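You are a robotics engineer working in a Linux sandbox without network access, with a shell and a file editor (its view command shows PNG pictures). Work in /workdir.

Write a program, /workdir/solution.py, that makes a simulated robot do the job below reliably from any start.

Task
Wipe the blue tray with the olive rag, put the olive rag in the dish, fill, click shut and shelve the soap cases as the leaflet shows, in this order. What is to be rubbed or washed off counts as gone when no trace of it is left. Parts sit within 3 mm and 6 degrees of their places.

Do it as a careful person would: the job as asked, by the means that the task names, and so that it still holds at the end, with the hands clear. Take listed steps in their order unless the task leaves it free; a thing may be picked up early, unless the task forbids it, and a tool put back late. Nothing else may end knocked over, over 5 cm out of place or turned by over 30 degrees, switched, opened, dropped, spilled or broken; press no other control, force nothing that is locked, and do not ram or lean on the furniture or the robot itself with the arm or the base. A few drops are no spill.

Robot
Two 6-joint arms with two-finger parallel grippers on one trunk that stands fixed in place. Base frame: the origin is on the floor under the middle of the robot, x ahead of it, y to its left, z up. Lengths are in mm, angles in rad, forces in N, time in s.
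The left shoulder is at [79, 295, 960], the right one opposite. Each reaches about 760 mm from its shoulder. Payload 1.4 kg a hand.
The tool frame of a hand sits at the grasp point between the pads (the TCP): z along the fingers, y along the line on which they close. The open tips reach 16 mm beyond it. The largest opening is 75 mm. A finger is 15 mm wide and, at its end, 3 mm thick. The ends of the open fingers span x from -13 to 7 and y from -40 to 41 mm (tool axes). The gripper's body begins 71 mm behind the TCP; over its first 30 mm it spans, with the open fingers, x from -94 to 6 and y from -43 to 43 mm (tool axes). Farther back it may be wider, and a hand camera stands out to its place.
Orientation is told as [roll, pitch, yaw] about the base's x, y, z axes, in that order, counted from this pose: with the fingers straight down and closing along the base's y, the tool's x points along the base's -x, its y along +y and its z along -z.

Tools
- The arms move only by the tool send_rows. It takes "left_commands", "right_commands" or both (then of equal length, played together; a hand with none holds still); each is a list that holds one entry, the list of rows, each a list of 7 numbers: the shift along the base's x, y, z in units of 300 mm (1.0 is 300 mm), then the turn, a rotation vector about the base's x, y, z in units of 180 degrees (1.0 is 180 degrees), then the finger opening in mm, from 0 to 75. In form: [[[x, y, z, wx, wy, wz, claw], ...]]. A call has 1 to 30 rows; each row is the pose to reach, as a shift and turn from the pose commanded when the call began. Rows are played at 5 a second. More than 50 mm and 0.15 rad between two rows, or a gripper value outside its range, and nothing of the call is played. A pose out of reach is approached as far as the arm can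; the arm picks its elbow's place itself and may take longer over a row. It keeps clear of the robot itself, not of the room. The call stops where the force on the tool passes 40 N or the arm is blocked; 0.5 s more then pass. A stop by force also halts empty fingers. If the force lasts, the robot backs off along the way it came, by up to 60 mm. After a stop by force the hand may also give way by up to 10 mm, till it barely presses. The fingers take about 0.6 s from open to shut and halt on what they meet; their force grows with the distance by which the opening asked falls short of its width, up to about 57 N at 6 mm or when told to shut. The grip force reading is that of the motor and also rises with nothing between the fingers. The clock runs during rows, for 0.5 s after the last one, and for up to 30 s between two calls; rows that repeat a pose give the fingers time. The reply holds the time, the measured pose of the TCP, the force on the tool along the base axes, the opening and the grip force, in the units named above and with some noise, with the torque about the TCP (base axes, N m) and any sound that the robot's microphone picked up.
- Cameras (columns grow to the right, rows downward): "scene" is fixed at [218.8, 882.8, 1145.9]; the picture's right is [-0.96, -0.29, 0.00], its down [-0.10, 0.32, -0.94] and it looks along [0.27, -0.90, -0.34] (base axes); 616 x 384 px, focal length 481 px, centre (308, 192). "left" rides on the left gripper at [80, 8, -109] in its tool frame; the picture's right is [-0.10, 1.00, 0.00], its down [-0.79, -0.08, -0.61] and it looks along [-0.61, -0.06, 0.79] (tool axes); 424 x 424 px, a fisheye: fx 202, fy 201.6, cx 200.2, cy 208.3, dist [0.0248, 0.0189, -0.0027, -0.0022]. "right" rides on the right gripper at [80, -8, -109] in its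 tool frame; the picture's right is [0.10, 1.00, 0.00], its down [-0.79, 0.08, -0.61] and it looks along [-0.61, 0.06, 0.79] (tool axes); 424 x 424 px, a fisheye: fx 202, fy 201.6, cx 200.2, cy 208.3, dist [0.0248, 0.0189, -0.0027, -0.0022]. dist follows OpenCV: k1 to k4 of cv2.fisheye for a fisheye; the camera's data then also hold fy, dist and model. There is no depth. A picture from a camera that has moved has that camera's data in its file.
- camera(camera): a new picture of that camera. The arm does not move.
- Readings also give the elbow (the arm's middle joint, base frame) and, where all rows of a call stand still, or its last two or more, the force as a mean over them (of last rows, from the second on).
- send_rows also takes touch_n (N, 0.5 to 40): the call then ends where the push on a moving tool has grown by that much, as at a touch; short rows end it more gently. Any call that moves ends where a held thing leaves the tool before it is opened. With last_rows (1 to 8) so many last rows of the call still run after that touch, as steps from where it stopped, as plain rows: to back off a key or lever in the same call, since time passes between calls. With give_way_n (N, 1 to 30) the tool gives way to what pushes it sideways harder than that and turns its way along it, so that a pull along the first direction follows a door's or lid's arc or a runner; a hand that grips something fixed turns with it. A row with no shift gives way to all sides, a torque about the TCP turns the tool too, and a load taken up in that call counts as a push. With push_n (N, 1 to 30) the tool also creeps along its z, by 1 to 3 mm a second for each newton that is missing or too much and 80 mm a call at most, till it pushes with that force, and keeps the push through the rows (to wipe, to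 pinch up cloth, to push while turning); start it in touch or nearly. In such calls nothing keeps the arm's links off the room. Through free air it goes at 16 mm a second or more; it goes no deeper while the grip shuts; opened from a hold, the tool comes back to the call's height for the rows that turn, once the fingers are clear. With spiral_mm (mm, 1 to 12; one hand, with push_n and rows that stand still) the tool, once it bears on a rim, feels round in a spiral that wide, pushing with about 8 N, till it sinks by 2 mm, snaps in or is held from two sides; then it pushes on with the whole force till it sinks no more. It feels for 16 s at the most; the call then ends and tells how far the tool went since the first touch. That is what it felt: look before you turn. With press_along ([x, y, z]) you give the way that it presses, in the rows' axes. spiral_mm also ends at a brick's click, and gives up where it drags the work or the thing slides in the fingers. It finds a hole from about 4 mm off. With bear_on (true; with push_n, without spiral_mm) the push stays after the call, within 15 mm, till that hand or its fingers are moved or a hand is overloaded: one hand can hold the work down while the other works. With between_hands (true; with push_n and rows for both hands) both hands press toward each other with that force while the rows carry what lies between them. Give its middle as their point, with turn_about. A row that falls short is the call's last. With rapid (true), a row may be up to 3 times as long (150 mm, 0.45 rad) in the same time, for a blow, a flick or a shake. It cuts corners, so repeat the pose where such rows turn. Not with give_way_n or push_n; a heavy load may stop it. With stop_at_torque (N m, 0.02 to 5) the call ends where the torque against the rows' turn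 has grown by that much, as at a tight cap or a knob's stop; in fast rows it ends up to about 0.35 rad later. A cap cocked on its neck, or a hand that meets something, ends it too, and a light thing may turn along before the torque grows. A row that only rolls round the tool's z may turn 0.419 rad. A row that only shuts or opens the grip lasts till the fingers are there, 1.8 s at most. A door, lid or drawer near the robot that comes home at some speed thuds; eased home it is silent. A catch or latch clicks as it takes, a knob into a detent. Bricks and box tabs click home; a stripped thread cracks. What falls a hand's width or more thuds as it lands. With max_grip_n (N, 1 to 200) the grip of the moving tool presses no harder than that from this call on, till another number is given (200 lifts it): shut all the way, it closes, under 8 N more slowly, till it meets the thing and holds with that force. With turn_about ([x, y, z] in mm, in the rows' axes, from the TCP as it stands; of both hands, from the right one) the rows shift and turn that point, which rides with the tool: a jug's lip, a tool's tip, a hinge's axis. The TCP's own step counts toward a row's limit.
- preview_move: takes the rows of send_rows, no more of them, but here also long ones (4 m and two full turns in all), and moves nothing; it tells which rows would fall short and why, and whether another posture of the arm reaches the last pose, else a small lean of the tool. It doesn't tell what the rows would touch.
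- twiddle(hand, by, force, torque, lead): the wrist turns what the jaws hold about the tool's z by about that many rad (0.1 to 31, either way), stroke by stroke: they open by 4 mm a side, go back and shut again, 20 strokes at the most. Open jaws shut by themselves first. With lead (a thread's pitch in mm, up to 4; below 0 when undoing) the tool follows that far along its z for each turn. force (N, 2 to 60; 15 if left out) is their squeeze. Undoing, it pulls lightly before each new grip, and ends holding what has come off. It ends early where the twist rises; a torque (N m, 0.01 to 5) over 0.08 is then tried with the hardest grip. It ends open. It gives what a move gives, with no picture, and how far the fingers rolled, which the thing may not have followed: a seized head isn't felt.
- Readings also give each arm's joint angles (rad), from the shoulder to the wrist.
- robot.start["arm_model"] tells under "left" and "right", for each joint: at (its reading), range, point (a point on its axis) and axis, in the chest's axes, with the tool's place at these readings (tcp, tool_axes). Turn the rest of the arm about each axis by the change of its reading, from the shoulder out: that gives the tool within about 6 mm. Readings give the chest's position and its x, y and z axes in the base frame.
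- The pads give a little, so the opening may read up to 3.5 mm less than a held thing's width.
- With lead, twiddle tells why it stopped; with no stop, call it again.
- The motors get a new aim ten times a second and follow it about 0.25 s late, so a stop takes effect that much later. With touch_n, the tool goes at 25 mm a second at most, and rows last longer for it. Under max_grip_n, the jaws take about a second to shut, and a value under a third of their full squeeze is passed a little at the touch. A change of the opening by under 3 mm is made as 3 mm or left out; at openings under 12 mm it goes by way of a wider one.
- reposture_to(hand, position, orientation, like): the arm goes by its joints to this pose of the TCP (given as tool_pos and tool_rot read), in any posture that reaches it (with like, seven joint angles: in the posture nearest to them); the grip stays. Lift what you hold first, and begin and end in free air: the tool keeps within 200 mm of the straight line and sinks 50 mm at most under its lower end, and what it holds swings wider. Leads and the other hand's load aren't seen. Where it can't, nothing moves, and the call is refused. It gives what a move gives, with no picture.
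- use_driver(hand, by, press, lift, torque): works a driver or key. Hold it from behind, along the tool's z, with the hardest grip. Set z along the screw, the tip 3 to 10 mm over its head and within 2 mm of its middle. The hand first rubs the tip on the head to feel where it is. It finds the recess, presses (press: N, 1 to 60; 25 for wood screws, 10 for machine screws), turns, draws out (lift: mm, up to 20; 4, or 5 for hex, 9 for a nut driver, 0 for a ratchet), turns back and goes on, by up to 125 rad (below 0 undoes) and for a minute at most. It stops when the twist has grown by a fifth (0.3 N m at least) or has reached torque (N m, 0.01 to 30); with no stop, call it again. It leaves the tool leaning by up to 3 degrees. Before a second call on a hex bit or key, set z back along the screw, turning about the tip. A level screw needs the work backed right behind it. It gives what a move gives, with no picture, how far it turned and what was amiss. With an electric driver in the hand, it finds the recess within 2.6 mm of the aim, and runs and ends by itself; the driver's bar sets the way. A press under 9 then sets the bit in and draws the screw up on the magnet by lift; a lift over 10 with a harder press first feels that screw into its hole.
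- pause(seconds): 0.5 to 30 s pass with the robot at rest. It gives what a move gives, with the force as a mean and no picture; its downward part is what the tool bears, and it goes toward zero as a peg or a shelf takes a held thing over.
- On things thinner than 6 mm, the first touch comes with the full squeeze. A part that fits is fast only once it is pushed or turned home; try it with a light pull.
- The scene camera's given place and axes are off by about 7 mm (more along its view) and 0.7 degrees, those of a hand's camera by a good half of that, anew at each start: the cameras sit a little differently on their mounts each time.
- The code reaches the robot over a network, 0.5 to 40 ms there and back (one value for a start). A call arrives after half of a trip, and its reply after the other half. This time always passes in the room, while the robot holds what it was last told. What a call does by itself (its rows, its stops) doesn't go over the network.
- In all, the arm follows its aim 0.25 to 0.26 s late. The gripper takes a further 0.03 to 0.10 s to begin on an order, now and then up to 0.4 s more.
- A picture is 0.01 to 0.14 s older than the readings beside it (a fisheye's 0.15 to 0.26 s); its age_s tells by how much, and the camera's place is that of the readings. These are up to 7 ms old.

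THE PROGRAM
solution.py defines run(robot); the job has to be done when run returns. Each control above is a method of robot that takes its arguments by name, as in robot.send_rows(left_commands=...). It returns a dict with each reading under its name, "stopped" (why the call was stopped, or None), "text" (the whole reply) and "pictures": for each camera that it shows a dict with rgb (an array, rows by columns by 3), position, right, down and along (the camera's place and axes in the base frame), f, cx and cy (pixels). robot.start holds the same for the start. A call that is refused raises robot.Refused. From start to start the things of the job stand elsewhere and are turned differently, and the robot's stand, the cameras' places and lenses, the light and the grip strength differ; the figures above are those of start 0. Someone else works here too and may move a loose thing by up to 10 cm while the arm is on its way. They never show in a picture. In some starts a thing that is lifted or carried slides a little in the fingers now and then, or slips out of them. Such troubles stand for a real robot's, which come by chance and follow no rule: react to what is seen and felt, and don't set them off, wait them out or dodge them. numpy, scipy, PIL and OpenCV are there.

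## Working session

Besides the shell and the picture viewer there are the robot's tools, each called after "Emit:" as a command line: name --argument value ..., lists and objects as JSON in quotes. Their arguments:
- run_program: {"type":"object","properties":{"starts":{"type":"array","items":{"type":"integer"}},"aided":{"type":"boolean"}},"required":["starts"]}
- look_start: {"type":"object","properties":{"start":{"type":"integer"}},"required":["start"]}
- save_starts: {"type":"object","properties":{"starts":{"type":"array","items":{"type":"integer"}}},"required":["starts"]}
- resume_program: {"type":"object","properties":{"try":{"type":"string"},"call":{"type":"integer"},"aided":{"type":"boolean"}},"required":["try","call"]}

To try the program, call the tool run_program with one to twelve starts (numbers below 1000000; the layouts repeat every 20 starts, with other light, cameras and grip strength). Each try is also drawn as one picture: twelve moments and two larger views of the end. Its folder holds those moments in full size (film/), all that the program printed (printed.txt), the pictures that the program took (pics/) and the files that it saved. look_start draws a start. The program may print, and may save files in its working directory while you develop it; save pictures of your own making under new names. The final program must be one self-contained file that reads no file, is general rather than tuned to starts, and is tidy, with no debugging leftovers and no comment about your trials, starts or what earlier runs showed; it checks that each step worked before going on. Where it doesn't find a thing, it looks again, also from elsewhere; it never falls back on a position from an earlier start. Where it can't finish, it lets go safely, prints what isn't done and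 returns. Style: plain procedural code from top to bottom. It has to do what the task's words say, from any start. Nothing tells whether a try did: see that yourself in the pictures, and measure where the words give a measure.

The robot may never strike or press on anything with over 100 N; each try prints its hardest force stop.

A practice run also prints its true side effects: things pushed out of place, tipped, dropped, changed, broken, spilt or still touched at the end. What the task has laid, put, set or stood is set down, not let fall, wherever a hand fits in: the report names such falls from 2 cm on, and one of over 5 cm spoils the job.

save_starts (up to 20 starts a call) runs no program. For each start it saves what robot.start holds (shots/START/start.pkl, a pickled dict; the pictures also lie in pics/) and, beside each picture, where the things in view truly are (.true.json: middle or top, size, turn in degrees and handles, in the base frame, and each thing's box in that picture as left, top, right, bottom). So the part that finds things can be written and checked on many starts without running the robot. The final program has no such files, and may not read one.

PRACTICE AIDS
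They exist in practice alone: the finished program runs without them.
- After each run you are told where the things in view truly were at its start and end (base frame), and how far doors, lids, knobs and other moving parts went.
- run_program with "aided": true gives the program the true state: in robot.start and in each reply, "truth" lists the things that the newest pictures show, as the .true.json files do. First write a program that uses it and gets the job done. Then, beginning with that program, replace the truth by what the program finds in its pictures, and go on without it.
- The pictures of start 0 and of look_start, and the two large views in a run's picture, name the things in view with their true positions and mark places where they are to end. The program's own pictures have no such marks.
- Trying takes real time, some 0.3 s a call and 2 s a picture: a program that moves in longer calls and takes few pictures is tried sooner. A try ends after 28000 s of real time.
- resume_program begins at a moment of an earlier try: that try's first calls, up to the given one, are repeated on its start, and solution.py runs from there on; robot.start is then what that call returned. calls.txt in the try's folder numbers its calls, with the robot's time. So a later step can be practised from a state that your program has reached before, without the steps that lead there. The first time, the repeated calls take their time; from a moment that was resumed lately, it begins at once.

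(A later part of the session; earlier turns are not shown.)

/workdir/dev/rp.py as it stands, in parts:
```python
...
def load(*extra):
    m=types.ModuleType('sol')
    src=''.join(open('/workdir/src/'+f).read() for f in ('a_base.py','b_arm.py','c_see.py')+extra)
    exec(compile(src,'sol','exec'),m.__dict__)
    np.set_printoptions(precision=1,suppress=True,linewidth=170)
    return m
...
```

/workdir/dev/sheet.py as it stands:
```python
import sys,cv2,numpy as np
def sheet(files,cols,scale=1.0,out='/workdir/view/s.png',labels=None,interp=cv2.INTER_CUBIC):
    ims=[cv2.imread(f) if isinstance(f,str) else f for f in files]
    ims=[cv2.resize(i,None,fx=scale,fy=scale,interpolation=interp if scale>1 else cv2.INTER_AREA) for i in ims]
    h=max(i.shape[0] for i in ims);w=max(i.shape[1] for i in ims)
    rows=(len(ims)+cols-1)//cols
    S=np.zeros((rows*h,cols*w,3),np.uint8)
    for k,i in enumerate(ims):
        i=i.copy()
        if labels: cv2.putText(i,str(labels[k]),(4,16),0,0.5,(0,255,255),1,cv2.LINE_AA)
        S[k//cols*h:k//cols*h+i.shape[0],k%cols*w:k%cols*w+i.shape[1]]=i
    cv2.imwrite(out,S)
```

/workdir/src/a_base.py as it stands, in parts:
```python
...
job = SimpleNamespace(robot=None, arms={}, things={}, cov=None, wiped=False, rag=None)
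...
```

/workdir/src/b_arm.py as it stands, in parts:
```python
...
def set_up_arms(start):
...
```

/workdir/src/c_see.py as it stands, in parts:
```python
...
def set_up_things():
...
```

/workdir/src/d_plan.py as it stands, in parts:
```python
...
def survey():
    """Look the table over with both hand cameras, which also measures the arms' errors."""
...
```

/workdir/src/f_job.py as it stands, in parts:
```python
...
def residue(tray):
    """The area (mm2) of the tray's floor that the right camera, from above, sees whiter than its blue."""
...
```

```bash
cd /workdir && cat src/f_job.py dev/hook.py dev/mk.sh
```

```text
# ---------------------------------------------------------------- the rag

def rag_in(view):
    """The middle and the outline of the rag where it lies, or None."""
    found = blobs(view, "olive", "rag")
    if not found:
        return None
    outline = found[0][3]
    moments = cv2.moments(outline)
    return np.array([moments["m10"], moments["m01"]]) / moments["m00"], outline


def locate_rag():
    last = np.array([440, 360, TABLE]) if job.rag is None else np.r_[job.rag, TABLE]
    for view in search_views(last):
        if rag_in(view):
            job.rag, outline = rag_in(view)
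            return outline
    raise Trouble("the olive rag can't be found")


def take_rag():
    """Pinch the rag up by its middle with the left hand."""
    arm = job.arms["left"]
    for _ in range(6):
        locate_rag()
        tool = reaching("left", (*job.rag, TABLE))
        travel("left", raised(tool, 70), 45)
        for height in (30, None):
            found = rag_in(look("left"))
            if not found or np.linalg.norm(found[0] - job.rag) > 35:
                break
            if height:
                move("left", raised(tool, height))
        else:
            move("left", raised(tool, 6), step=12)
            play("left", [raised(arm.command, -depth) for depth in (8, 16, 21, 21)])
            play("left", [arm.command] * 3, 0, max_grip_n=40)
            move("left", raised(tool, 110), step=25)
            if holds_rag():
                return
        move("left", raised(tool, 110), 75)
    raise Trouble("the olive rag can't be picked up")


def holds_rag():
    """Whether cloth is between the left fingers; if not, they are opened."""
    if job.arms["left"].gap > 1.5:
        job.rag = None
        return True
    job.rag = tool_now("left")[:2, 3]
    set_fingers("left", 75)
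    return False


def residue(tray):
    """The area (mm2) of the tray's floor that the right camera, from above, sees whiter than its blue."""
    if tray.lost:
        locate(tray)
    for _ in range(3):
        travel("right", view_from_above("right", tray.pose[:3, 3]), 75)
        view = look("right")
        if sees(view, tray):
            break
        locate(tray)
    x, y = np.mgrid[-36:36.1, -20:20.1]
    floor, valid = laid_on(view, carry(tray.pose, np.stack([x, y, np.full(x.shape, TRAY_FLOOR)], axis=-1)))
    floor = cv2.GaussianBlur(floor, (0, 0), 1.0)
    paleness = floor[..., 0] / floor[..., 2]
    job.floor = floor
    return np.sum(valid & (paleness > np.percentile(paleness, 25) + 0.12))


def rub(tray):
    """Press the rag into the tray and run it round the floor, lane by lane."""
    arm = job.arms["left"]
    travel("left", raised(reaching("left", tray.pose[:3, 3]), 100), lowest=125)
    if not holds_rag() or not sees(look("left"), tray):
        return
    middle = tray.pose[:3, 3] + [0, 0, TRAY_FLOOR]
    outward = middle - job.arms["left"].shoulder[:3, 3]
    tool = reaching("left", middle + 25 * outward / np.linalg.norm(outward) * [1, 1, 0])
    tool[:3, 3] += middle - carry(tool, (0, 0, 16))
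    move("left", raised(tool, 22), step=15)
    centre, wanted = raised(as_read(arm, tool), -22), as_read(arm, tool)
    play("left", [between(arm.command, centre, share) for share in (0.25, 0.5, 0.75, 1, 1)])
    for lane in (0, 10, -10, 12, -12, 0):
        drift = np.zeros(3)
        for way in (-1, 1):
            stroke = [tray.pose[:3, :3] @ (way * along, lane * 1.3, 0) for along in (-16, 0, 16, 30, 30)]
            if not play("left", [pose(shift) @ centre for shift in stroke]):
                break
            drift += (arm.read[:3, 3] - wanted[:3, 3] - tray.pose[:3, :3] @ (0, lane, 0)) / 2
        centre = pose(-0.7 * drift * [1, 1, 0]) @ centre
    play("left", [centre, centre])
    play("left", [between(arm.command, raised(arm.read, 25), share) for share in np.linspace(0.2, 1, 5)])
    move("left", raised(tool, 110), step=15)
    loosen(tray, NUDGED)


def wipe_tray():
    tray = job.things["blue tray"]
    locate_rag()
    for _ in range(6):
        if job.arms["left"].opening > 0:
            stage(tray)
            take_rag()
        rub(tray)
        holds_rag()
        if residue(tray) < 3:
            job.wiped = True
            return
    raise Trouble("traces are left in the blue tray")


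def put_rag_in_dish():
    dish = job.things["dish"]
    for _ in range(6):
        if job.arms["left"].opening > 0:
            take_rag()
        if dish.lost:
            locate(dish)
        aim = dish.pose[:3, 3].copy()
        tool = reaching("left", aim + [0, 0, 14], 55)
        tool = raised(tool, max(6 - clearance("left", tool, 45, [dish]), 0))
        travel("left", raised(tool, 90), lowest=125)
        if not holds_rag() or not sees(look("left"), dish) or np.linalg.norm(dish.pose[:3, 3] - aim) > 10:
            continue
        move("left", tool, step=12)
        if not holds_rag():
            continue
        set_fingers("left", 50)
        move("left", raised(tool, 80), step=15)
        job.rag = aim[:2]
        outline = np.c_[locate_rag(), np.full(len(locate_rag()), TABLE)]
        if np.mean(np.all(np.abs(carry(inverse(dish.pose), outline)[:, :2]) < DISH.max(axis=0)[:2], axis=1)) > 0.95:
            job.rag = None
            return
    raise Trouble("the olive rag doesn't lie in the dish")


# ---------------------------------------------------------------- the soap cases

def shelf_place(colour):
    return job.things["shelf"].pose @ pose((0, SHELF_PLACE[colour], SHELF_TOP))


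def soap_for(tray):
    return job.things[SOAP_FOR[tray.colour] + " soap"]


def loose_lids():
    return [thing for thing in job.things.values() if thing.kind == "lid"]


def cost_of_work(tray, places, obstacles):
    """How awkward it is to do the rest of a tray's job at each of these places."""
    soap, lids = soap_for(tray), loose_lids()
    lid = min(lids, key=lambda each: np.linalg.norm(each.pose[:2, 3] - (400, -200)))
    obstacles = obstacles and obstacles + [soap, lid]
    cost = 1.5 * route_costs("lid", level(lid), raised(places, LID_SEAT), obstacles)
    cost += np.minimum(route_costs("case", places, shelf_place(tray.colour), obstacles and obstacles + lids), 90)
    if not is_laid(soap):
        cost += 0.5 * np.minimum(route_costs("soap", level(soap), raised(places, 8), obstacles), 110)
    if tray.colour == "blue" and not job.wiped:
        distance = np.linalg.norm(places[..., :2, 3] - job.arms["left"].shoulder[:2, 3], axis=-1)
        cost += np.maximum(distance - 520, 0)
    return cost


def stage(tray):
    """Move a tray to a spot where the hands can do its job, unless it stands well enough."""
    for _ in range(5):
        for thing in (tray, soap_for(tray), *loose_lids()):
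            if thing.lost:
                locate(thing)
        here = cost_of_work(tray, tray.pose, contents_and_base(tray))[0]
        if here < 80:
            return
        spot, cost = best_spot(tray, lambda spots, obstacles: cost_of_work(tray, spots, obstacles))
        if cost + 15 >= here:
            return
        carry_to(tray, lambda: spot)


def soap_offset(tray):
    """How far off the tray's middle its soap lies, by a near look at both."""
    soap = soap_for(tray)
    if soap.lost:
        locate(soap)
    if not is_laid(soap):
        return np.inf
    view = locate(tray)
    return misplaced(soap.pose, tray.pose) if sees(view, soap) else np.inf


def fill(colour):
    tray = job.things[colour + " tray"]
    for attempt in range(8):
        if not is_laid(soap_for(tray)):
            stage(tray)
        carry_to(soap_for(tray), lambda: raised(tray.pose, TRAY_FLOOR), tray)
        if soap_offset(tray) < 1.5 + 0.2 * attempt:
            return
    raise Trouble(f"the soap doesn't lie in the middle of the {colour} tray")


def press_home(lid, plan, goal, tray):
    """Lower a held lid onto its tray and press till it snaps; the two are a case from then on."""
    hand, arm = plan.hand, job.arms[plan.hand]
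    if not bring(lid, plan, goal, tray, 9.5):
        return
    move(hand, place_tool(lid, plan, goal()), step=3)
    heard, start = arm.heard, arm.command
    for depth in range(8, 100, 8):
        if "snap" in heard or np.linalg.norm(arm.force) > 33:
            break
        if not play(hand, [raised(start, 4 - depth)] + [raised(start, -depth)] * 2, max_grip_n=20):
            break
        heard += arm.heard
    play(hand, [between(arm.command, arm.read, share) for share in (0.25, 0.5, 0.75, 1)])
    if "snap" not in heard:
        move(hand, raised(tool_now(hand), 30), step=10)
        loosen(tray, NUDGED)
        if still_held(lid):
            put_aside(lid)
        return
    del job.things[lid.name], job.things[soap_for(tray).name]
    up = [0, 0, LID_SEAT]
    tray.kind, tray.hull = "case", np.vstack([TRAY, LID + up])
    tray.parts = [part(EMBLEM + up, "yellow", noise=0.5), part(LID + up, "white"), *tray.parts]
    assume(tray, lid.pose @ pose((0, 0, -LID_SEAT)), NUDGED, hand)
    let_go(tray, flat(0, 0, 0))


def click_shut(colour):
    tray = job.things[colour + " tray"]
    for _ in range(8):
        lid = min(loose_lids(), key=lambda each: route_costs("lid", level(each), goal_of(tray), [each, *contents_and_base(tray)])[0]
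                  + 0.02 * np.linalg.norm(each.pose[:2, 3] - tray.pose[:2, 3]))
        carry_to(lid, lambda: goal_of(tray), tray, press_home)
        if tray.kind == "case":
            return
    raise Trouble(f"the {colour} case doesn't click shut")


def goal_of(tray):
    return raised(tray.pose, LID_SEAT)


def shelf_offset(case):
    if case.lost or case.pose[2, 3] > TABLE + 20:
        locate(case)
    return misplaced(case.pose, shelf_place(case.colour))


def shelve(colour):
    case = job.things[colour + " tray"]
    for attempt in range(8):
        carry_to(case, lambda: shelf_place(colour), job.things["shelf"])
        if shelf_offset(case) < 1.3 + 0.2 * attempt:
            return
    raise Trouble(f"the {colour} case isn't in its place on the shelf")


def clear_hands():
    """Set down whatever is still held, and take both hands out of the way."""
    for hand in SIDE:
        if held_by(hand):
            put_aside(held_by(hand))
    for hand in SIDE:
        go_over(hand, tool_pose((300, 400 * SIDE[hand], 950), 0), None, 130)


def run(robot):
    job.robot = robot
    set_up_things()
    set_up_arms(robot.start)
    steps = [("look the table over", survey, ()), ("wipe the blue tray", wipe_tray, ()),
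             ("put the olive rag in the dish", put_rag_in_dish, ())]
    for text, step in (("fill the {} case", fill), ("click the {} case shut", click_shut),
                       ("shelve the {} case", shelve)):
        steps += [(text.format(colour), step, (colour,)) for colour in SOAP_FOR]
    try:
        while steps:
            steps[0][1](*steps[0][2])
            steps.pop(0)
        print("The job is done.")
    except (Trouble, robot.Refused) as trouble:
        print(f"Stopped: {trouble}. Not done: " + "; ".join(step[0] for step in steps) + ".")
    clear_hands()


# ================================================================ dev hook
import pickle as _pk, time as _tm, traceback as _tb
np.set_printoptions(precision=1, suppress=True, linewidth=170)
_LOG = []
_F = []
_DEPTH = [0]
def say(*a):
    if not _F: _F.append(open("trace.txt", "w"))
    print(f"{len(_LOG) - 1:4d}", " " * _DEPTH[0], *a, file=_F[0], flush=True)
_TRUTH = {}
def _note_truth(r):
    if r.get("truth"): _TRUTH["now"] = r["truth"]
class _Rob:
    def __init__(s, r): s.r = r; s.start = r.start; s.Refused = r.Refused; _LOG.append(("start", None, r.start)); _note_truth(r.start)
    def __getattr__(s, n):
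        def f(**k):
            try: r = getattr(s.r, n)(**k)
            except s.Refused as e: say("REFUSED", n, str(e)[:200]); raise
            _LOG.append((n, k, r)); _note_truth(r)
            if n != "camera":
                extra = [l[:170] for l in r["text"].split("\n") if not l.startswith(("time_s", "left_", "right_", "chest", "left joints", "right joints"))]
                if r.get("stopped") or extra: say("REPLY", n, r.get("stopped"), extra)
            return r
        return f
def truth_of(thing):
    n = {"soap": thing.name.replace(" soap", " guest soap"), "lid": "patterned lid", "dish": "enamel dish"}.get(thing.kind, thing.name)
    c = [t for t in _TRUTH.get("now", []) if t["name"] == n and "centre" in t]
    return min(c, key=lambda t: np.linalg.norm(where(thing)[:2, 3] - t["centre"][:2])) if c else None
def show(T): return np.r_[T[:3, 3], np.degrees(Rotation.from_matrix(T[:3, :3]).as_euler("xyz"))]
def overlay(view, tag=""):
    s = 2; im = cv2.resize(view.lens["rgb"][..., ::-1], None, fx=s, fy=s, interpolation=cv2.INTER_CUBIC)
    ts = known_things(); pl = relative_motion(view, ts)
    for e in measure(view, ts, False):
        u = project(view, carry(pl[e.thing.name][0], e.own))
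        for a, b, ok, nz in zip(u, e.targets, e.sharp, e.noise):
            cv2.circle(im, tuple(np.int32(np.round((a + .5) * s - .5))), 1, (0, 255, 255) if ok and np.linalg.norm(a - b) < 2.2 * nz else (0, 0, 255), -1)
    cv2.putText(im, tag, (5, 20), 0, .6, (0, 255, 255), 1, cv2.LINE_AA)
    return im
_STATES = []
_update = update
def update(view, anyhow=False):
    import copy
    before = {t.name: (t.pose, t.hand) for t in known_things()}
    pre = _pk.dumps(({h: vars(a) for h, a in job.arms.items()}, {n: {k: v for k, v in vars(t).items() if k not in ("hull", "parts")} for n, t in job.things.items()}, np.float32(job.cov), job.wiped))
    _update(view, anyhow)
    _STATES.append((len(_LOG) - 1, view.hand, camera_now(view), tool_now(view.hand), {t.name: (where(t), t.hand, t.kind) for t in known_things()}, dict(view.shares), pre))
    jumps = [f"{t.name}:{show(inverse(before[t.name][0]) @ t.pose)}" for t in known_things() if t.name in before and np.linalg.norm(difference(t.pose, before[t.name][0]) * [1, 1, 1, 40, 40, 40]) > (1.8 if t.hand else 6)]
    say("look", view.hand[0], " ".join(f"{n.replace(' ', '')[:5]}:{s:.2f}" for n, s in view.shares.items() if s < 0.8 or job.things[n].hand), "LOST " * any(t.lost for t in known_things()) + ",".join(t.name for t in known_things() if t.lost), "JUMP " * bool(jumps) + " ".join(jumps))
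    cv2.imwrite(f"ov{len(_LOG) - 1:04d}.jpg", overlay(view, f"{len(_LOG) - 1} {view.hand}"))
    return view
def report():
    for t in known_things():
        q = truth_of(t); T = where(t)
        say("   ", t.name, show(T), t.hand or "", ("err", T[:2, 3] - q["centre"][:2], round(float(np.degrees(half_turn(yaw_of(T) - np.radians(q["yaw"] + 90)))), 1)) if q else "")
def _brief(v):
    if isinstance(v, SimpleNamespace):
        if hasattr(v, "name"): return v.name
        if hasattr(v, "grip"): return f"[{v.hand} tilt {np.degrees(np.pi - tilt_of(v.grip)):.0f} x {v.grip[0, 3]:.0f} cost {v.cost:.0f} head {np.degrees(v.start):.0f}>{np.degrees(v.end):.0f}]"
        return "view"
    if isinstance(v, np.ndarray): return str(show(v)) if v.shape == (4, 4) else f"array{v.shape}"
    if isinstance(v, tuple): return " ".join(map(_brief, v))
    if isinstance(v, (float, np.floating)): return f"{v:.2f}"
    return "" if callable(v) or v is None else str(v)
def _traced(name, after=None):
    f = globals().get(name)
    if not f: return
    def g(*a, **k):
        say(">", name, *map(_brief, a)); _DEPTH[0] += 1
        try: r = f(*a, **k)
        finally: _DEPTH[0] -= 1
        if r is not None: say("<", name, _brief(r))
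        if after: after(*a)
        return r
    globals()[name] = g
for _n in "wipe_tray put_rag_in_dish fill click_shut shelve stage locate locate_rag take_rag rub pick follow put_aside best_spot soap_offset shelf_offset press_home clear_hands drag".split(): _traced(_n)
_traced("survey", report)
_traced("residue", lambda t: np.save(f"floor{len(_LOG) - 1:04d}.npy", getattr(job, "floor", 0)))
_traced("bring", lambda t, p, g, b, h: t.hand and say("vs goal", show(inverse(turned_toward(g(), p.end)) @ where(t)), "hover", round(h, 1), "gap", job.arms[t.hand].gap))
_traced("let_go", lambda t, g: say("lies at", show(t.pose), "vs goal", show(inverse(turned_toward(g, yaw_of(t.pose))) @ t.pose)[[0, 1, 5]]))
_run = run
def run(robot):
    t0 = _tm.process_time()
    try: _run(_Rob(robot))
    except Exception: say(_tb.format_exc()); print(_tb.format_exc()[-400:])
    finally:
        say("cpu", _tm.process_time() - t0)
        try: report()
        except Exception: pass
        _pk.dump(_LOG, open("log.pkl", "wb")); _pk.dump(_STATES, open("states.pkl", "wb"))
#!/bin/bash
cd /workdir/src; cat a_base.py b_arm.py c_see.py d_plan.py e_handle.py f_job.py "$@" ../dev/hook.py > ../solution.py; python3 -m py_compile ../solution.py
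```

Emit:
run_program --starts '[5]' --aided true

```text
start 5: the program ran to its end; ended at 315 s after 186 calls; force stops 0; side effects: olive rag is still touched; picture: runs/009_start5/film.png
truly, at the start (base frame, mm): olive rag middle [471.0, 307.0, 745.0], its own corners [[546.0, 374.0, 742.0], [521.0, 228.0, 745.0], [487.0, 227.0, 741.0], [531.0, 365.0, 756.0]], 54% lying open; blue tray middle [468.0, -78.0, 748.0], turned -127.0 degrees; dish top [689.0, 274.0, 744.0], turned -109.0 degrees; white guest soap middle [509.0, -308.0, 750.0], turned -93.0 degrees; pink tray middle [474.0, 30.0, 748.0], turned -87.0 degrees; yellow guest soap middle [582.0, -417.0, 750.0], turned -119.0 degrees; green tray middle [429.0, 175.0, 748.0], turned -69.0 degrees; purple guest soap middle [677.0, -375.0, 750.0], turned -67.0 degrees; patterned lid middle [394.0, -182.0, 752.0], turned -116.0 degrees; patterned lid middle [483.0, -399.0, 752.0], turned -91.0 degrees; patterned lid middle [474.0, -480.0, 752.0], turned -98.0 degrees
truly, at the end (base frame, mm): olive rag middle [311.0, 396.0, 915.0], its own corners [[377.0, 416.0, 896.0], [359.0, 353.0, 888.0], [335.0, 365.0, 882.0], [354.0, 436.0, 912.0]], 25% lying open; blue tray middle [457.0, -112.0, 748.0], turned -152.0 degrees; dish top [689.0, 274.0, 744.0], turned -109.0 degrees; white guest soap middle [509.0, -308.0, 750.0], turned -93.0 degrees; pink tray middle [474.0, 30.0, 748.0], turned -87.0 degrees; yellow guest soap middle [582.0, -417.0, 750.0], turned -119.0 degrees; green tray middle [429.0, 175.0, 748.0], turned -69.0 degrees; purple guest soap middle [677.0, -375.0, 750.0], turned -67.0 degrees; patterned lid middle [394.0, -182.0, 752.0], turned -116.0 degrees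; patterned lid middle [483.0, -399.0, 752.0], turned -91.0 degrees; patterned lid middle [474.0, -480.0, 752.0], turned -98.0 degrees
Stopped: traces are left in the blue tray. Not done: wipe the blue tray; put the olive rag in the dish; fill the blue case; fill the pink case; fill the green case; click the blue case shut; click the pink case shut; click the green case shut; shelve the blue case; shelve the pink case; shelve the green case.
```

```bash
cd /workdir && cat runs/009_start5/trace.txt; ls runs/009_start5 | head -80 | tr '\n' ' '; cat dev/ov.py dev/rp.py
```

```text
   0  > survey
   3   look l   
   5   look l   JUMP shelf:[ 9.1 -0.4  0.  -0.   0.   2.3] dish:[ 0.6  5.9 -0.   0.   0.   2.2] pink tray:[ 4.1 -6.6 -0.   0.  -0.   2. ] green tray:[-3.4 -6.9  0.   0.  -0.   2.6]
   7   look l   
   9   look l   
  13   look r   
  15   look r green:0.72 purpl:0.71  
  17   look r white:0.74  
  19   look r   
  20      shelf [584.9 -81.1 740.   -0.   -0.   -6.3]  
  20      dish [682.7 276.8 740.    0.    0.   71.1]  
  20      blue tray [463.8 -76.5 740.   -0.    0.  -37. ]  ('err', array([-4.2,  1.5]), 0.0)
  20      white soap [ 505.1 -307.   740.     0.     0.    -3. ]  ('err', array([-3.9,  1. ]), 0.0)
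  20      lid 1 [ 389.  -181.4  740.    -0.    -0.   -25.6]  ('err', array([-5. ,  0.6]), 0.4)
  20      pink tray [469.3  32.  740.   -0.    0.    3.1]  ('err', array([-4.7,  2. ]), 0.1)
  20      yellow soap [ 578.5 -416.8  740.     0.     0.   -28.9]  ('err', array([-3.5,  0.2]), 0.1)
  20      lid 2 [ 478.5 -398.3  740.    -0.    -0.    -1.6]  ('err', array([-4.5,  0.7]), -0.6)
  20      green tray [423.2 177.4 740.   -0.    0.   20.9]  ('err', array([-5.8,  2.4]), -0.1)
  20      purple soap [ 673.7 -375.2  740.     0.     0.    23.1]  ('err', array([-3.3, -0.2]), 0.1)
  20      lid 3 [ 469.3 -479.8  740.     0.     0.    -8.3]  ('err', array([-4.7,  0.2]), -0.3)
  20  > wipe_tray
  20   > locate_rag
  22    look l  LOST shelf 
  22   < locate_rag array(259, 2)
  22   > stage blue tray
  22   > take_rag
  22    > locate_rag
  24     look l shelf:0.75  
  24    < locate_rag array(249, 2)
  26    look l   
  28    look l shelf:0.72  
  32   > rub blue tray
  35    look l lid3:0.79  
  52   > residue blue tray
  55    look r   JUMP blue tray:[-1.4 -3.3  0.   0.  -0.  -8.4]
  55   < residue 36
  55   > rub blue tray
  60    look l lid2:0.77  
  77   > residue blue tray
  80    look r   
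  80   < residue 41
  80   > rub blue tray
  85    look l   
 102   > residue blue tray
 106    look r   
 106   < residue 45
 106   > rub blue tray
 111    look l   
 128   > residue blue tray
 131    look r   JUMP blue tray:[ 4.9 -5.8  0.   0.   0.  -5. ]
 131   < residue 52
 131   > rub blue tray
 136    look l   
 153   > residue blue tray
 157    look r   JUMP blue tray:[ 7.5 -6.9  0.   0.   0.  -1.4]
 157   < residue 62
 157   > rub blue tray
 162    look l lid2:0.75  
 179   > residue blue tray
 183    look r white:0.74  JUMP blue tray:[ 7.1 -6.5  0.   0.   0.  -2.2]
 183   < residue 63
 183  > clear_hands
 186  cpu 13.254731537000001
 186      shelf [584.6 -81.2 740.    0.   -0.   -6.3]  
 186      dish [682.3 276.8 740.   -0.    0.   71.1]  
 186      blue tray [ 451.7 -110.8  740.    -0.     0.   -61.6]  ('err', array([-5.3,  1.2]), 0.4)
 186      white soap [ 504.4 -306.7  740.    -0.     0.    -2.9]  ('err', array([-4.6,  1.3]), 0.1)
 186      lid 1 [ 389.  -181.5  740.     0.     0.   -25.3]  ('err', array([-5. ,  0.5]), 0.7)
 186      pink tray [468.9  31.5 740.   -0.    0.    3.1]  ('err', array([-5.1,  1.5]), 0.1)
 186      yellow soap [ 578.7 -417.8  740.     0.     0.   -28.6]  ('err', array([-3.3, -0.8]), 0.4)
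 186      lid 2 [ 477.9 -399.4  740.    -0.    -0.    -1.5]  ('err', array([-5.1, -0.4]), -0.5)
 186      green tray [422.9 176.7 740.   -0.    0.   21.3]  ('err', array([-6.1,  1.7]), 0.3)
 186      purple soap [ 673.6 -375.7  740.     0.     0.    23.1]  ('err', array([-3.4, -0.7]), 0.1)
 186      lid 3 [ 468.6 -480.8  740.    -0.    -0.    -8.2]  ('err', array([-5.4, -0.8]), -0.2)
calls.txt film film.png floor0055.npy floor0080.npy floor0106.npy floor0131.npy floor0157.npy floor0183.npy log.pkl ov0003.jpg ov0005.jpg ov0007.jpg ov0009.jpg ov0013.jpg ov0015.jpg ov0017.jpg ov0019.jpg ov0022.jpg ov0024.jpg ov0026.jpg ov0028.jpg ov0035.jpg ov0055.jpg ov0060.jpg ov0080.jpg ov0085.jpg ov0106.jpg ov0111.jpg ov0131.jpg ov0136.jpg ov0157.jpg ov0162.jpg ov0183.jpg pics printed.txt solution.py states.pkl trace.txt import sys,glob,os,cv2
sys.path.insert(0,'/workdir/dev')
from sheet import sheet
d=sys.argv[1]; a,b=int(sys.argv[2]),int(sys.argv[3]); cols=int(sys.argv[4]) if len(sys.argv)>4 else 4; sc=float(sys.argv[5]) if len(sys.argv)>5 else 0.8
f=[x for x in sorted(glob.glob(f'/workdir/runs/{d}*/ov*.jpg')) if a<=int(x[-8:-4])<=b]
ims=[]
for x in f:
    i=cv2.imread(x); ims.append(cv2.convertScaleAbs(i[100:600,150:650] if len(sys.argv)<7 else i,alpha=1.3))
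sheet(ims,cols,sc,labels=[x[-8:-4] for x in f])
import pickle, glob, sys, types, numpy as np
sys.path.insert(0,'/workdir/dev')
from sheet import sheet
def load(*extra):
    m=types.ModuleType('sol')
    src=''.join(open('/workdir/src/'+f).read() for f in ('a_base.py','b_arm.py','c_see.py')+extra)
    exec(compile(src,'sol','exec'),m.__dict__)
    np.set_printoptions(precision=1,suppress=True,linewidth=170)
    return m
def log_of(run): return pickle.load(open(glob.glob(f'/workdir/runs/{run}*/log.pkl')[0],'rb'))
def begin(m,L):
    m.job.arms={}; m.job.things={}
    m.set_up_things(); m.set_up_arms(L[0][2])
def steps(m,L,last=10**9):
    """yields (index, view) for hand pictures"""
    for i,(n,k,r) in enumerate(L[1:last+1],1):
        if n=='camera':
            h=k['camera']
            if h!='scene': yield i,m.take_view(h,r['pictures'][h])
        elif 'left_tool_pos' in r: m.take_readings(r)
def show(T):
    from scipy.spatial.transform import Rotation
    return np.r_[T[:3,3],np.degrees(Rotation.from_matrix(T[:3,:3]).as_euler('xyz'))]
def crop(m,view,T,rings,half=70,s=5,gain=1.4,cam=None):
    import cv2
    seen=m.inverse(m.camera_now(view) if cam is None else cam)@T
    c=m.project(view,m.carry(seen,[0,0,10]))
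    M=np.array([[s,0,half*s-s*c[0]],[0,s,half*s-s*c[1]]])
    im=cv2.warpAffine(np.uint8(np.clip(view.lens['rgb'][...,::-1]*gain,0,255)),M,(2*half*s,2*half*s),flags=cv2.INTER_CUBIC)
    for r,col in rings:
        d=np.vstack([np.linspace(a,b,max(2,int(np.linalg.norm(a-b)/2)+1))[:-1] for a,b in zip(r,np.roll(r,-1,0))])
        for u in m.project(view,m.carry(seen,d)):
            cv2.circle(im,tuple(np.int32(np.round(M@[*u,1]))),1,col,-1)
    return im
```

```bash
cd /workdir && cat > /tmp/f.py <<'E'
import sys,glob,numpy as np,cv2
sys.path.insert(0,'dev')
from sheet import sheet
d=sys.argv[1]
fs=sorted(glob.glob(f'runs/{d}*/floor*.npy'))
ims=[]
for f in fs:
    a=np.load(f); im=cv2.resize(np.uint8(np.clip(a[...,::-1]*1.3,0,255)),None,fx=5,fy=5,interpolation=cv2.INTER_NEAREST)
    p=a[...,0]/a[...,2]; print(f[-12:],np.percentile(p,[1,25,50,75,95,99,100]).round(3))
    pm=cv2.resize(np.uint8(np.clip((p-np.percentile(p,25))*800+60,0,255)),None,fx=5,fy=5,interpolation=cv2.INTER_NEAREST)
    ims.append(np.vstack([im,cv2.cvtColor(pm,cv2.COLOR_GRAY2BGR)]))
sheet(ims,6,1)
E
python3 /tmp/f.py 009; cp /tmp/f.py dev/floors.py; cp view/s.png view/a.png; python3 dev/ov.py 009 26 85 4 0.8
```

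```text
loor0055.npy [0.197 0.225 0.236 0.251 0.278 0.355 0.416]
loor0080.npy [0.201 0.226 0.236 0.249 0.278 0.357 0.421]
loor0106.npy [0.197 0.228 0.238 0.252 0.293 0.361 0.398]
loor0131.npy [0.199 0.228 0.241 0.254 0.284 0.375 0.428]
loor0157.npy [0.189 0.221 0.234 0.247 0.282 0.4   0.479]
loor0183.npy [0.195 0.221 0.233 0.25  0.287 0.377 0.457]
```

View /workdir/view/a.png

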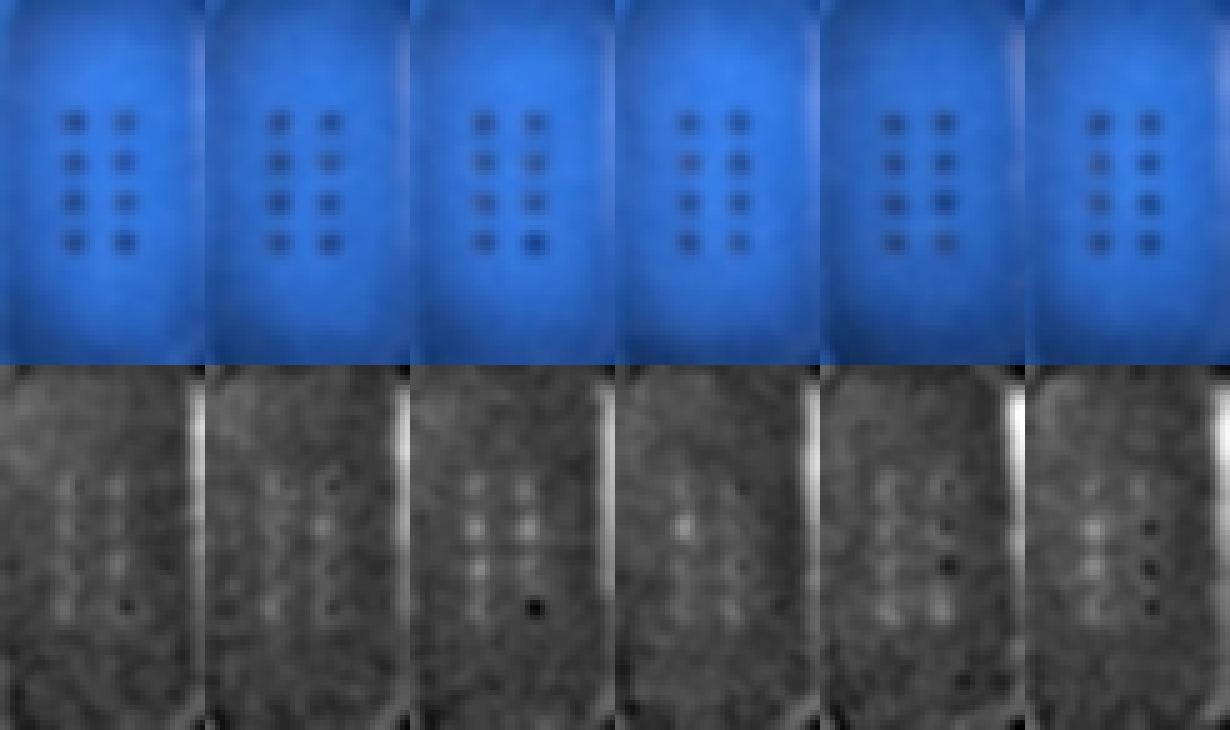

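View /workdir/view/s.png

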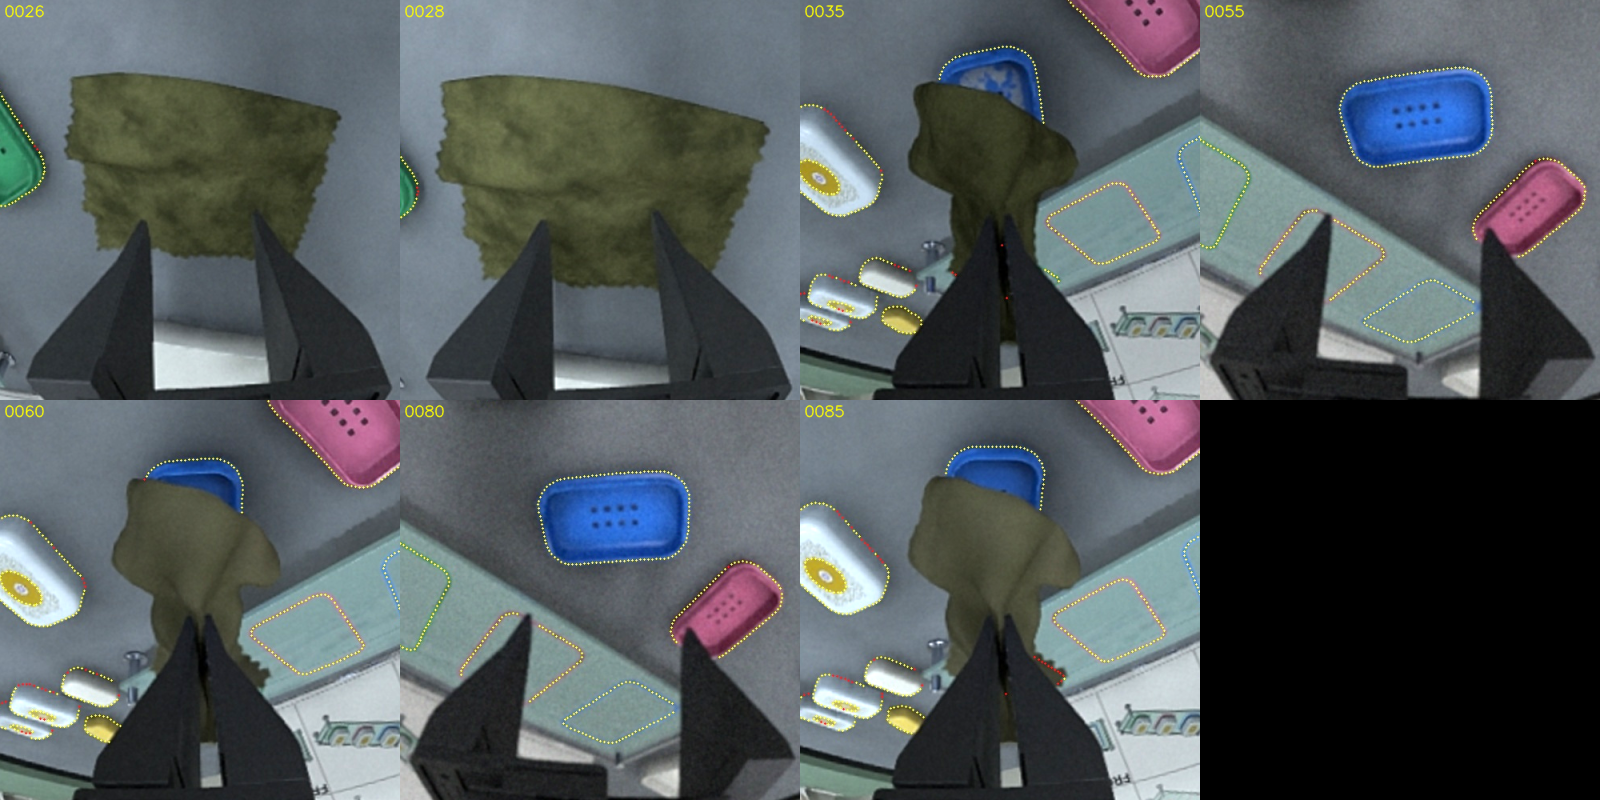

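```bash
cd /workdir && cat > src/x_dirt.py <<'E'

def run(robot):
    job.robot = robot
    set_up_things()
    set_up_arms(robot.start)
    survey()
    print(residue(job.things["blue tray"]))
E
dev/mk.sh x_dirt.py
```

```text
(no output)
```

Emit:
run_program --starts '[0,1,2,3,4,7]' --aided true

```text
start 0: the program ran to its end; ended at 35 s after 22 calls; force stops 0; side effects: none; picture: runs/010_start0/film.png
truly, at the start (base frame, mm): olive rag middle [446.0, 371.0, 745.0], its own corners [[513.0, 446.0, 742.0], [503.0, 298.0, 745.0], [470.0, 293.0, 741.0], [499.0, 435.0, 756.0]], 54% lying open; blue tray middle [434.0, 10.0, 748.0], turned -113.0 degrees; dish top [653.0, 313.0, 744.0], turned -111.0 degrees; white guest soap middle [545.0, -314.0, 750.0], turned -77.0 degrees; pink tray middle [492.0, 117.0, 748.0], turned -125.0 degrees; yellow guest soap middle [555.0, -438.0, 750.0], turned -80.0 degrees; green tray middle [474.0, 217.0, 748.0], turned -81.0 degrees; purple guest soap middle [633.0, -234.0, 750.0], turned -68.0 degrees; patterned lid middle [405.0, -124.0, 752.0], turned -85.0 degrees; patterned lid middle [435.0, -215.0, 752.0], turned -98.0 degrees; patterned lid middle [417.0, -332.0, 752.0], turned -58.0 degrees; enamel dish middle [653.0, 313.0, 754.0], turned -111.0 degrees
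truly, at the end (base frame, mm): olive rag middle [446.0, 371.0, 745.0], its own corners [[513.0, 446.0, 742.0], [503.0, 298.0, 745.0], [470.0, 293.0, 741.0], [499.0, 435.0, 756.0]], 54% lying open; blue tray middle [434.0, 10.0, 748.0], turned -113.0 degrees; dish top [653.0, 313.0, 744.0], turned -111.0 degrees; white guest soap middle [545.0, -314.0, 750.0], turned -77.0 degrees; pink tray middle [492.0, 117.0, 748.0], turned -125.0 degrees; yellow guest soap middle [555.0, -438.0, 750.0], turned -80.0 degrees; green tray middle [474.0, 217.0, 748.0], turned -81.0 degrees; purple guest soap middle [633.0, -234.0, 750.0], turned -68.0 degrees; patterned lid middle [405.0, -124.0, 752.0], turned -85.0 degrees; patterned lid middle [435.0, -215.0, 752.0], turned -98.0 degrees; patterned lid middle [417.0, -332.0, 752.0], turned -58.0 degrees; enamel dish middle [653.0, 313.0, 754.0], turned -111.0 degrees; leaflet middle [852.0, -127.0, 873.0], turned -100.0 degrees
1549

start 1: the program ran to its end; ended at 32 s after 22 calls; force stops 0; side effects: none; picture: runs/010_start1/film.png
truly, at the start (base frame, mm): olive rag middle [423.0, 409.0, 745.0], its own corners [[486.0, 488.0, 742.0], [485.0, 340.0, 745.0], [452.0, 333.0, 741.0], [473.0, 476.0, 756.0]], 54% lying open; blue tray middle [454.0, 15.0, 748.0], turned -78.0 degrees; dish top [633.0, 404.0, 744.0], turned -101.0 degrees; white guest soap middle [558.0, -254.0, 750.0], turned -71.0 degrees; pink tray middle [460.0, 157.0, 748.0], turned -95.0 degrees; yellow guest soap middle [634.0, -328.0, 750.0], turned -116.0 degrees; green tray middle [398.0, 266.0, 748.0], turned -93.0 degrees; purple guest soap middle [679.0, -237.0, 750.0], turned -55.0 degrees; patterned lid middle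 [452.0, -78.0, 752.0], turned -79.0 degrees; patterned lid middle [411.0, -197.0, 752.0], turned -100.0 degrees; patterned lid middle [483.0, -357.0, 752.0], turned -99.0 degrees; enamel dish middle [633.0, 404.0, 754.0], turned -101.0 degrees
truly, at the end (base frame, mm): olive rag middle [423.0, 409.0, 745.0], its own corners [[486.0, 488.0, 742.0], [485.0, 340.0, 745.0], [452.0, 333.0, 741.0], [473.0, 476.0, 756.0]], 54% lying open; blue tray middle [454.0, 15.0, 748.0], turned -78.0 degrees; dish top [633.0, 404.0, 744.0], turned -101.0 degrees; white guest soap middle [558.0, -254.0, 750.0], turned -71.0 degrees; pink tray middle [460.0, 157.0, 748.0], turned -95.0 degrees; yellow guest soap middle [634.0, -328.0, 750.0], turned -116.0 degrees; green tray middle [398.0, 266.0, 748.0], turned -93.0 degrees; purple guest soap middle [679.0, -237.0, 750.0], turned -55.0 degrees; patterned lid middle [452.0, -78.0, 752.0], turned -79.0 degrees; patterned lid middle [411.0, -197.0, 752.0], turned -100.0 degrees; patterned lid middle [483.0, -357.0, 752.0], turned -99.0 degrees; leaflet middle [836.0, 61.0, 873.0], turned -83.0 degrees; enamel dish middle [633.0, 404.0, 754.0], turned -101.0 degrees
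1535

start 2: the program ran to its end; ended at 34 s after 22 calls; force stops 0; side effects: none; picture: runs/010_start2/film.png
truly, at the start (base frame, mm): olive rag middle [440.0, 357.0, 745.0], its own corners [[508.0, 432.0, 742.0], [497.0, 285.0, 745.0], [464.0, 280.0, 741.0], [493.0, 422.0, 756.0]], 54% lying open; blue tray middle [415.0, -54.0, 748.0], turned -85.0 degrees; dish top [642.0, 324.0, 744.0], turned -75.0 degrees; white guest soap middle [512.0, -326.0, 750.0], turned -62.0 degrees; pink tray middle [432.0, 107.0, 748.0], turned -103.0 degrees; yellow guest soap middle [603.0, -386.0, 750.0], turned -119.0 degrees; green tray middle [394.0, 195.0, 748.0], turned -94.0 degrees; purple guest soap middle [712.0, -242.0, 750.0], turned -111.0 degrees; patterned lid middle [536.0, -226.0, 752.0], turned -107.0 degrees; patterned lid middle [412.0, -191.0, 752.0], turned -102.0 degrees; patterned lid middle [401.0, -355.0, 752.0], turned -110.0 degrees
truly, at the end (base frame, mm): olive rag middle [440.0, 357.0, 745.0], its own corners [[508.0, 432.0, 742.0], [497.0, 285.0, 745.0], [464.0, 280.0, 741.0], [493.0, 422.0, 756.0]], 54% lying open; blue tray middle [415.0, -54.0, 748.0], turned -85.0 degrees; dish top [642.0, 324.0, 744.0], turned -75.0 degrees; white guest soap middle [512.0, -326.0, 750.0], turned -62.0 degrees; pink tray middle [432.0, 107.0, 748.0], turned -103.0 degrees; yellow guest soap middle [603.0, -386.0, 750.0], turned -119.0 degrees; green tray middle [394.0, 195.0, 748.0], turned -94.0 degrees; purple guest soap middle [712.0, -242.0, 750.0], turned -111.0 degrees; patterned lid middle [536.0, -226.0, 752.0], turned -107.0 degrees; patterned lid middle [412.0, -191.0, 752.0], turned -102.0 degrees; patterned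 lid middle [401.0, -355.0, 752.0], turned -110.0 degrees; enamel dish middle [642.0, 324.0, 754.0], turned -75.0 degrees; leaflet middle [877.0, 27.0, 873.0], turned -90.0 degrees
1525

start 3: the program ran to its end; ended at 43 s after 26 calls; force stops 0; side effects: none; picture: runs/010_start3/film.png
truly, at the start (base frame, mm): olive rag middle [372.0, 436.0, 745.0], its own corners [[430.0, 518.0, 742.0], [437.0, 370.0, 745.0], [405.0, 362.0, 741.0], [417.0, 506.0, 756.0]], 54% lying open; blue tray middle [394.0, 49.0, 748.0], turned -100.0 degrees; dish top [635.0, 442.0, 744.0], turned -79.0 degrees; white guest soap middle [650.0, -244.0, 750.0], turned -103.0 degrees; pink tray middle [427.0, 161.0, 748.0], turned -86.0 degrees; yellow guest soap middle [537.0, -211.0, 750.0], turned -95.0 degrees; green tray middle [435.0, 313.0, 748.0], turned -66.0 degrees; purple guest soap middle [649.0, -124.0, 750.0], turned -82.0 degrees; patterned lid middle [419.0, -46.0, 752.0], turned -85.0 degrees; patterned lid middle [399.0, -150.0, 752.0], turned -60.0 degrees; patterned lid middle [415.0, -247.0, 752.0], turned -81.0 degrees
truly, at the end (base frame, mm): olive rag middle [372.0, 436.0, 745.0], its own corners [[430.0, 518.0, 742.0], [437.0, 370.0, 745.0], [405.0, 362.0, 741.0], [417.0, 506.0, 756.0]], 54% lying open; blue tray middle [394.0, 49.0, 748.0], turned -100.0 degrees; dish top [635.0, 442.0, 744.0], turned -79.0 degrees; pink tray middle [427.0, 161.0, 748.0], turned -86.0 degrees; green tray middle [435.0, 313.0, 748.0], turned -66.0 degrees; purple guest soap middle [649.0, -124.0, 750.0], turned -82.0 degrees; patterned lid middle [419.0, -46.0, 752.0], turned -85.0 degrees; patterned lid middle [399.0, -150.0, 752.0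], turned -60.0 degrees; patterned lid middle [415.0, -247.0, 752.0], turned -81.0 degrees; enamel dish middle [635.0, 442.0, 754.0], turned -79.0 degrees; leaflet middle [840.0, 67.0, 873.0], turned -90.0 degrees
1555

start 4: the program ran to its end; ended at 33 s after 22 calls; force stops 0; side effects: none; picture: runs/010_start4/film.png
truly, at the start (base frame, mm): olive rag middle [397.0, 425.0, 745.0], its own corners [[455.0, 508.0, 742.0], [463.0, 360.0, 745.0], [431.0, 352.0, 741.0], [442.0, 496.0, 756.0]], 54% lying open; blue tray middle [459.0, 45.0, 748.0], turned -107.0 degrees; dish top [638.0, 438.0, 744.0], turned -78.0 degrees; white guest soap middle [647.0, -280.0, 750.0], turned -53.0 degrees; pink tray middle [462.0, 163.0, 748.0], turned -93.0 degrees; yellow guest soap middle [475.0, -342.0, 750.0], turned -103.0 degrees; green tray middle [387.0, 310.0, 748.0], turned -78.0 degrees; purple guest soap middle [558.0, -207.0, 750.0], turned -51.0 degrees; patterned lid middle [425.0, -85.0, 752.0], turned -62.0 degrees; patterned lid middle [427.0, -182.0, 752.0], turned -82.0 degrees; patterned lid middle [430.0, -266.0, 752.0], turned -93.0 degrees; enamel dish middle [638.0, 438.0, 754.0], turned -78.0 degrees
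truly, at the end (base frame, mm): olive rag middle [397.0, 425.0, 745.0], its own corners [[455.0, 508.0, 742.0], [463.0, 360.0, 745.0], [431.0, 352.0, 741.0], [442.0, 496.0, 756.0]], 54% lying open; blue tray middle [459.0, 45.0, 748.0], turned -107.0 degrees; dish top [638.0, 438.0, 744.0], turned -78.0 degrees; white guest soap middle [647.0, -280.0, 750.0], turned -53.0 degrees; pink tray middle [462.0, 163.0, 748.0], turned -93.0 degrees; yellow guest soap middle [475.0, -342.0, 750.0], turned -103.0 degrees; green tray middle [387.0, 310.0, 748.0], turned -78.0 degrees; purple guest soap middle [558.0, -207.0, 750.0], turned -51.0 degrees; patterned lid middle [425.0, -85.0, 752.0], turned -62.0 degrees; patterned lid middle [427.0, -182.0, 752.0], turned -82.0 degrees; patterned lid middle [430.0, -266.0, 752.0], turned -93.0 degrees; leaflet middle [874.0, 102.0, 873.0], turned -90.0 degrees; enamel dish middle [638.0, 438.0, 754.0], turned -78.0 degrees
1517

start 7: the program ran to its end; ended at 36 s after 22 calls; force stops 0; side effects: none; picture: runs/010_start7/film.png
truly, at the start (base frame, mm): olive rag middle [437.0, 338.0, 745.0], its own corners [[507.0, 410.0, 742.0], [491.0, 263.0, 745.0], [458.0, 260.0, 741.0], [492.0, 400.0, 756.0]], 54% lying open; blue tray middle [406.0, -32.0, 748.0], turned -46.0 degrees; dish top [610.0, 286.0, 744.0], turned -100.0 degrees; white guest soap middle [499.0, -277.0, 750.0], turned -102.0 degrees; pink tray middle [490.0, 92.0, 748.0], turned -88.0 degrees; yellow guest soap middle [528.0, -452.0, 750.0], turned -86.0 degrees; green tray middle [403.0, 211.0, 748.0], turned -95.0 degrees; purple guest soap middle [682.0, -257.0, 750.0], turned -112.0 degrees; patterned lid middle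 [394.0, -171.0, 752.0], turned -79.0 degrees; patterned lid middle [386.0, -260.0, 752.0], turned -91.0 degrees; patterned lid middle [365.0, -362.0, 752.0], turned -85.0 degrees; enamel dish middle [610.0, 286.0, 754.0], turned -100.0 degrees
truly, at the end (base frame, mm): olive rag middle [437.0, 338.0, 745.0], its own corners [[507.0, 410.0, 742.0], [491.0, 263.0, 745.0], [458.0, 260.0, 741.0], [492.0, 400.0, 756.0]], 54% lying open; blue tray middle [406.0, -32.0, 748.0], turned -46.0 degrees; dish top [610.0, 286.0, 744.0], turned -100.0 degrees; white guest soap middle [499.0, -277.0, 750.0], turned -102.0 degrees; pink tray middle [490.0, 92.0, 748.0], turned -88.0 degrees; yellow guest soap middle [528.0, -452.0, 750.0], turned -86.0 degrees; green tray middle [403.0, 211.0, 748.0], turned -95.0 degrees; purple guest soap middle [682.0, -257.0, 750.0], turned -112.0 degrees; patterned lid middle [394.0, -171.0, 752.0], turned -79.0 degrees; patterned lid middle [386.0, -260.0, 752.0], turned -91.0 degrees; patterned lid middle [365.0, -362.0, 752.0], turned -85.0 degrees; enamel dish middle [610.0, 286.0, 754.0], turned -100.0 degrees; leaflet middle [815.0, 9.0, 873.0], turned -95.0 degrees
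1569
```

```bash
cd /workdir && python3 dev/floors.py 010
```

```text
loor0022.npy [0.221 0.318 0.449 0.628 0.793 0.841 0.878]
loor0022.npy [0.215 0.322 0.453 0.627 0.794 0.841 0.882]
loor0022.npy [0.206 0.325 0.452 0.631 0.804 0.855 0.901]
loor0026.npy [0.19  0.291 0.425 0.616 0.794 0.841 0.888]
loor0022.npy [0.208 0.306 0.432 0.621 0.793 0.838 0.88 ]
loor0022.npy [0.224 0.312 0.45  0.635 0.807 0.854 0.9  ]
```

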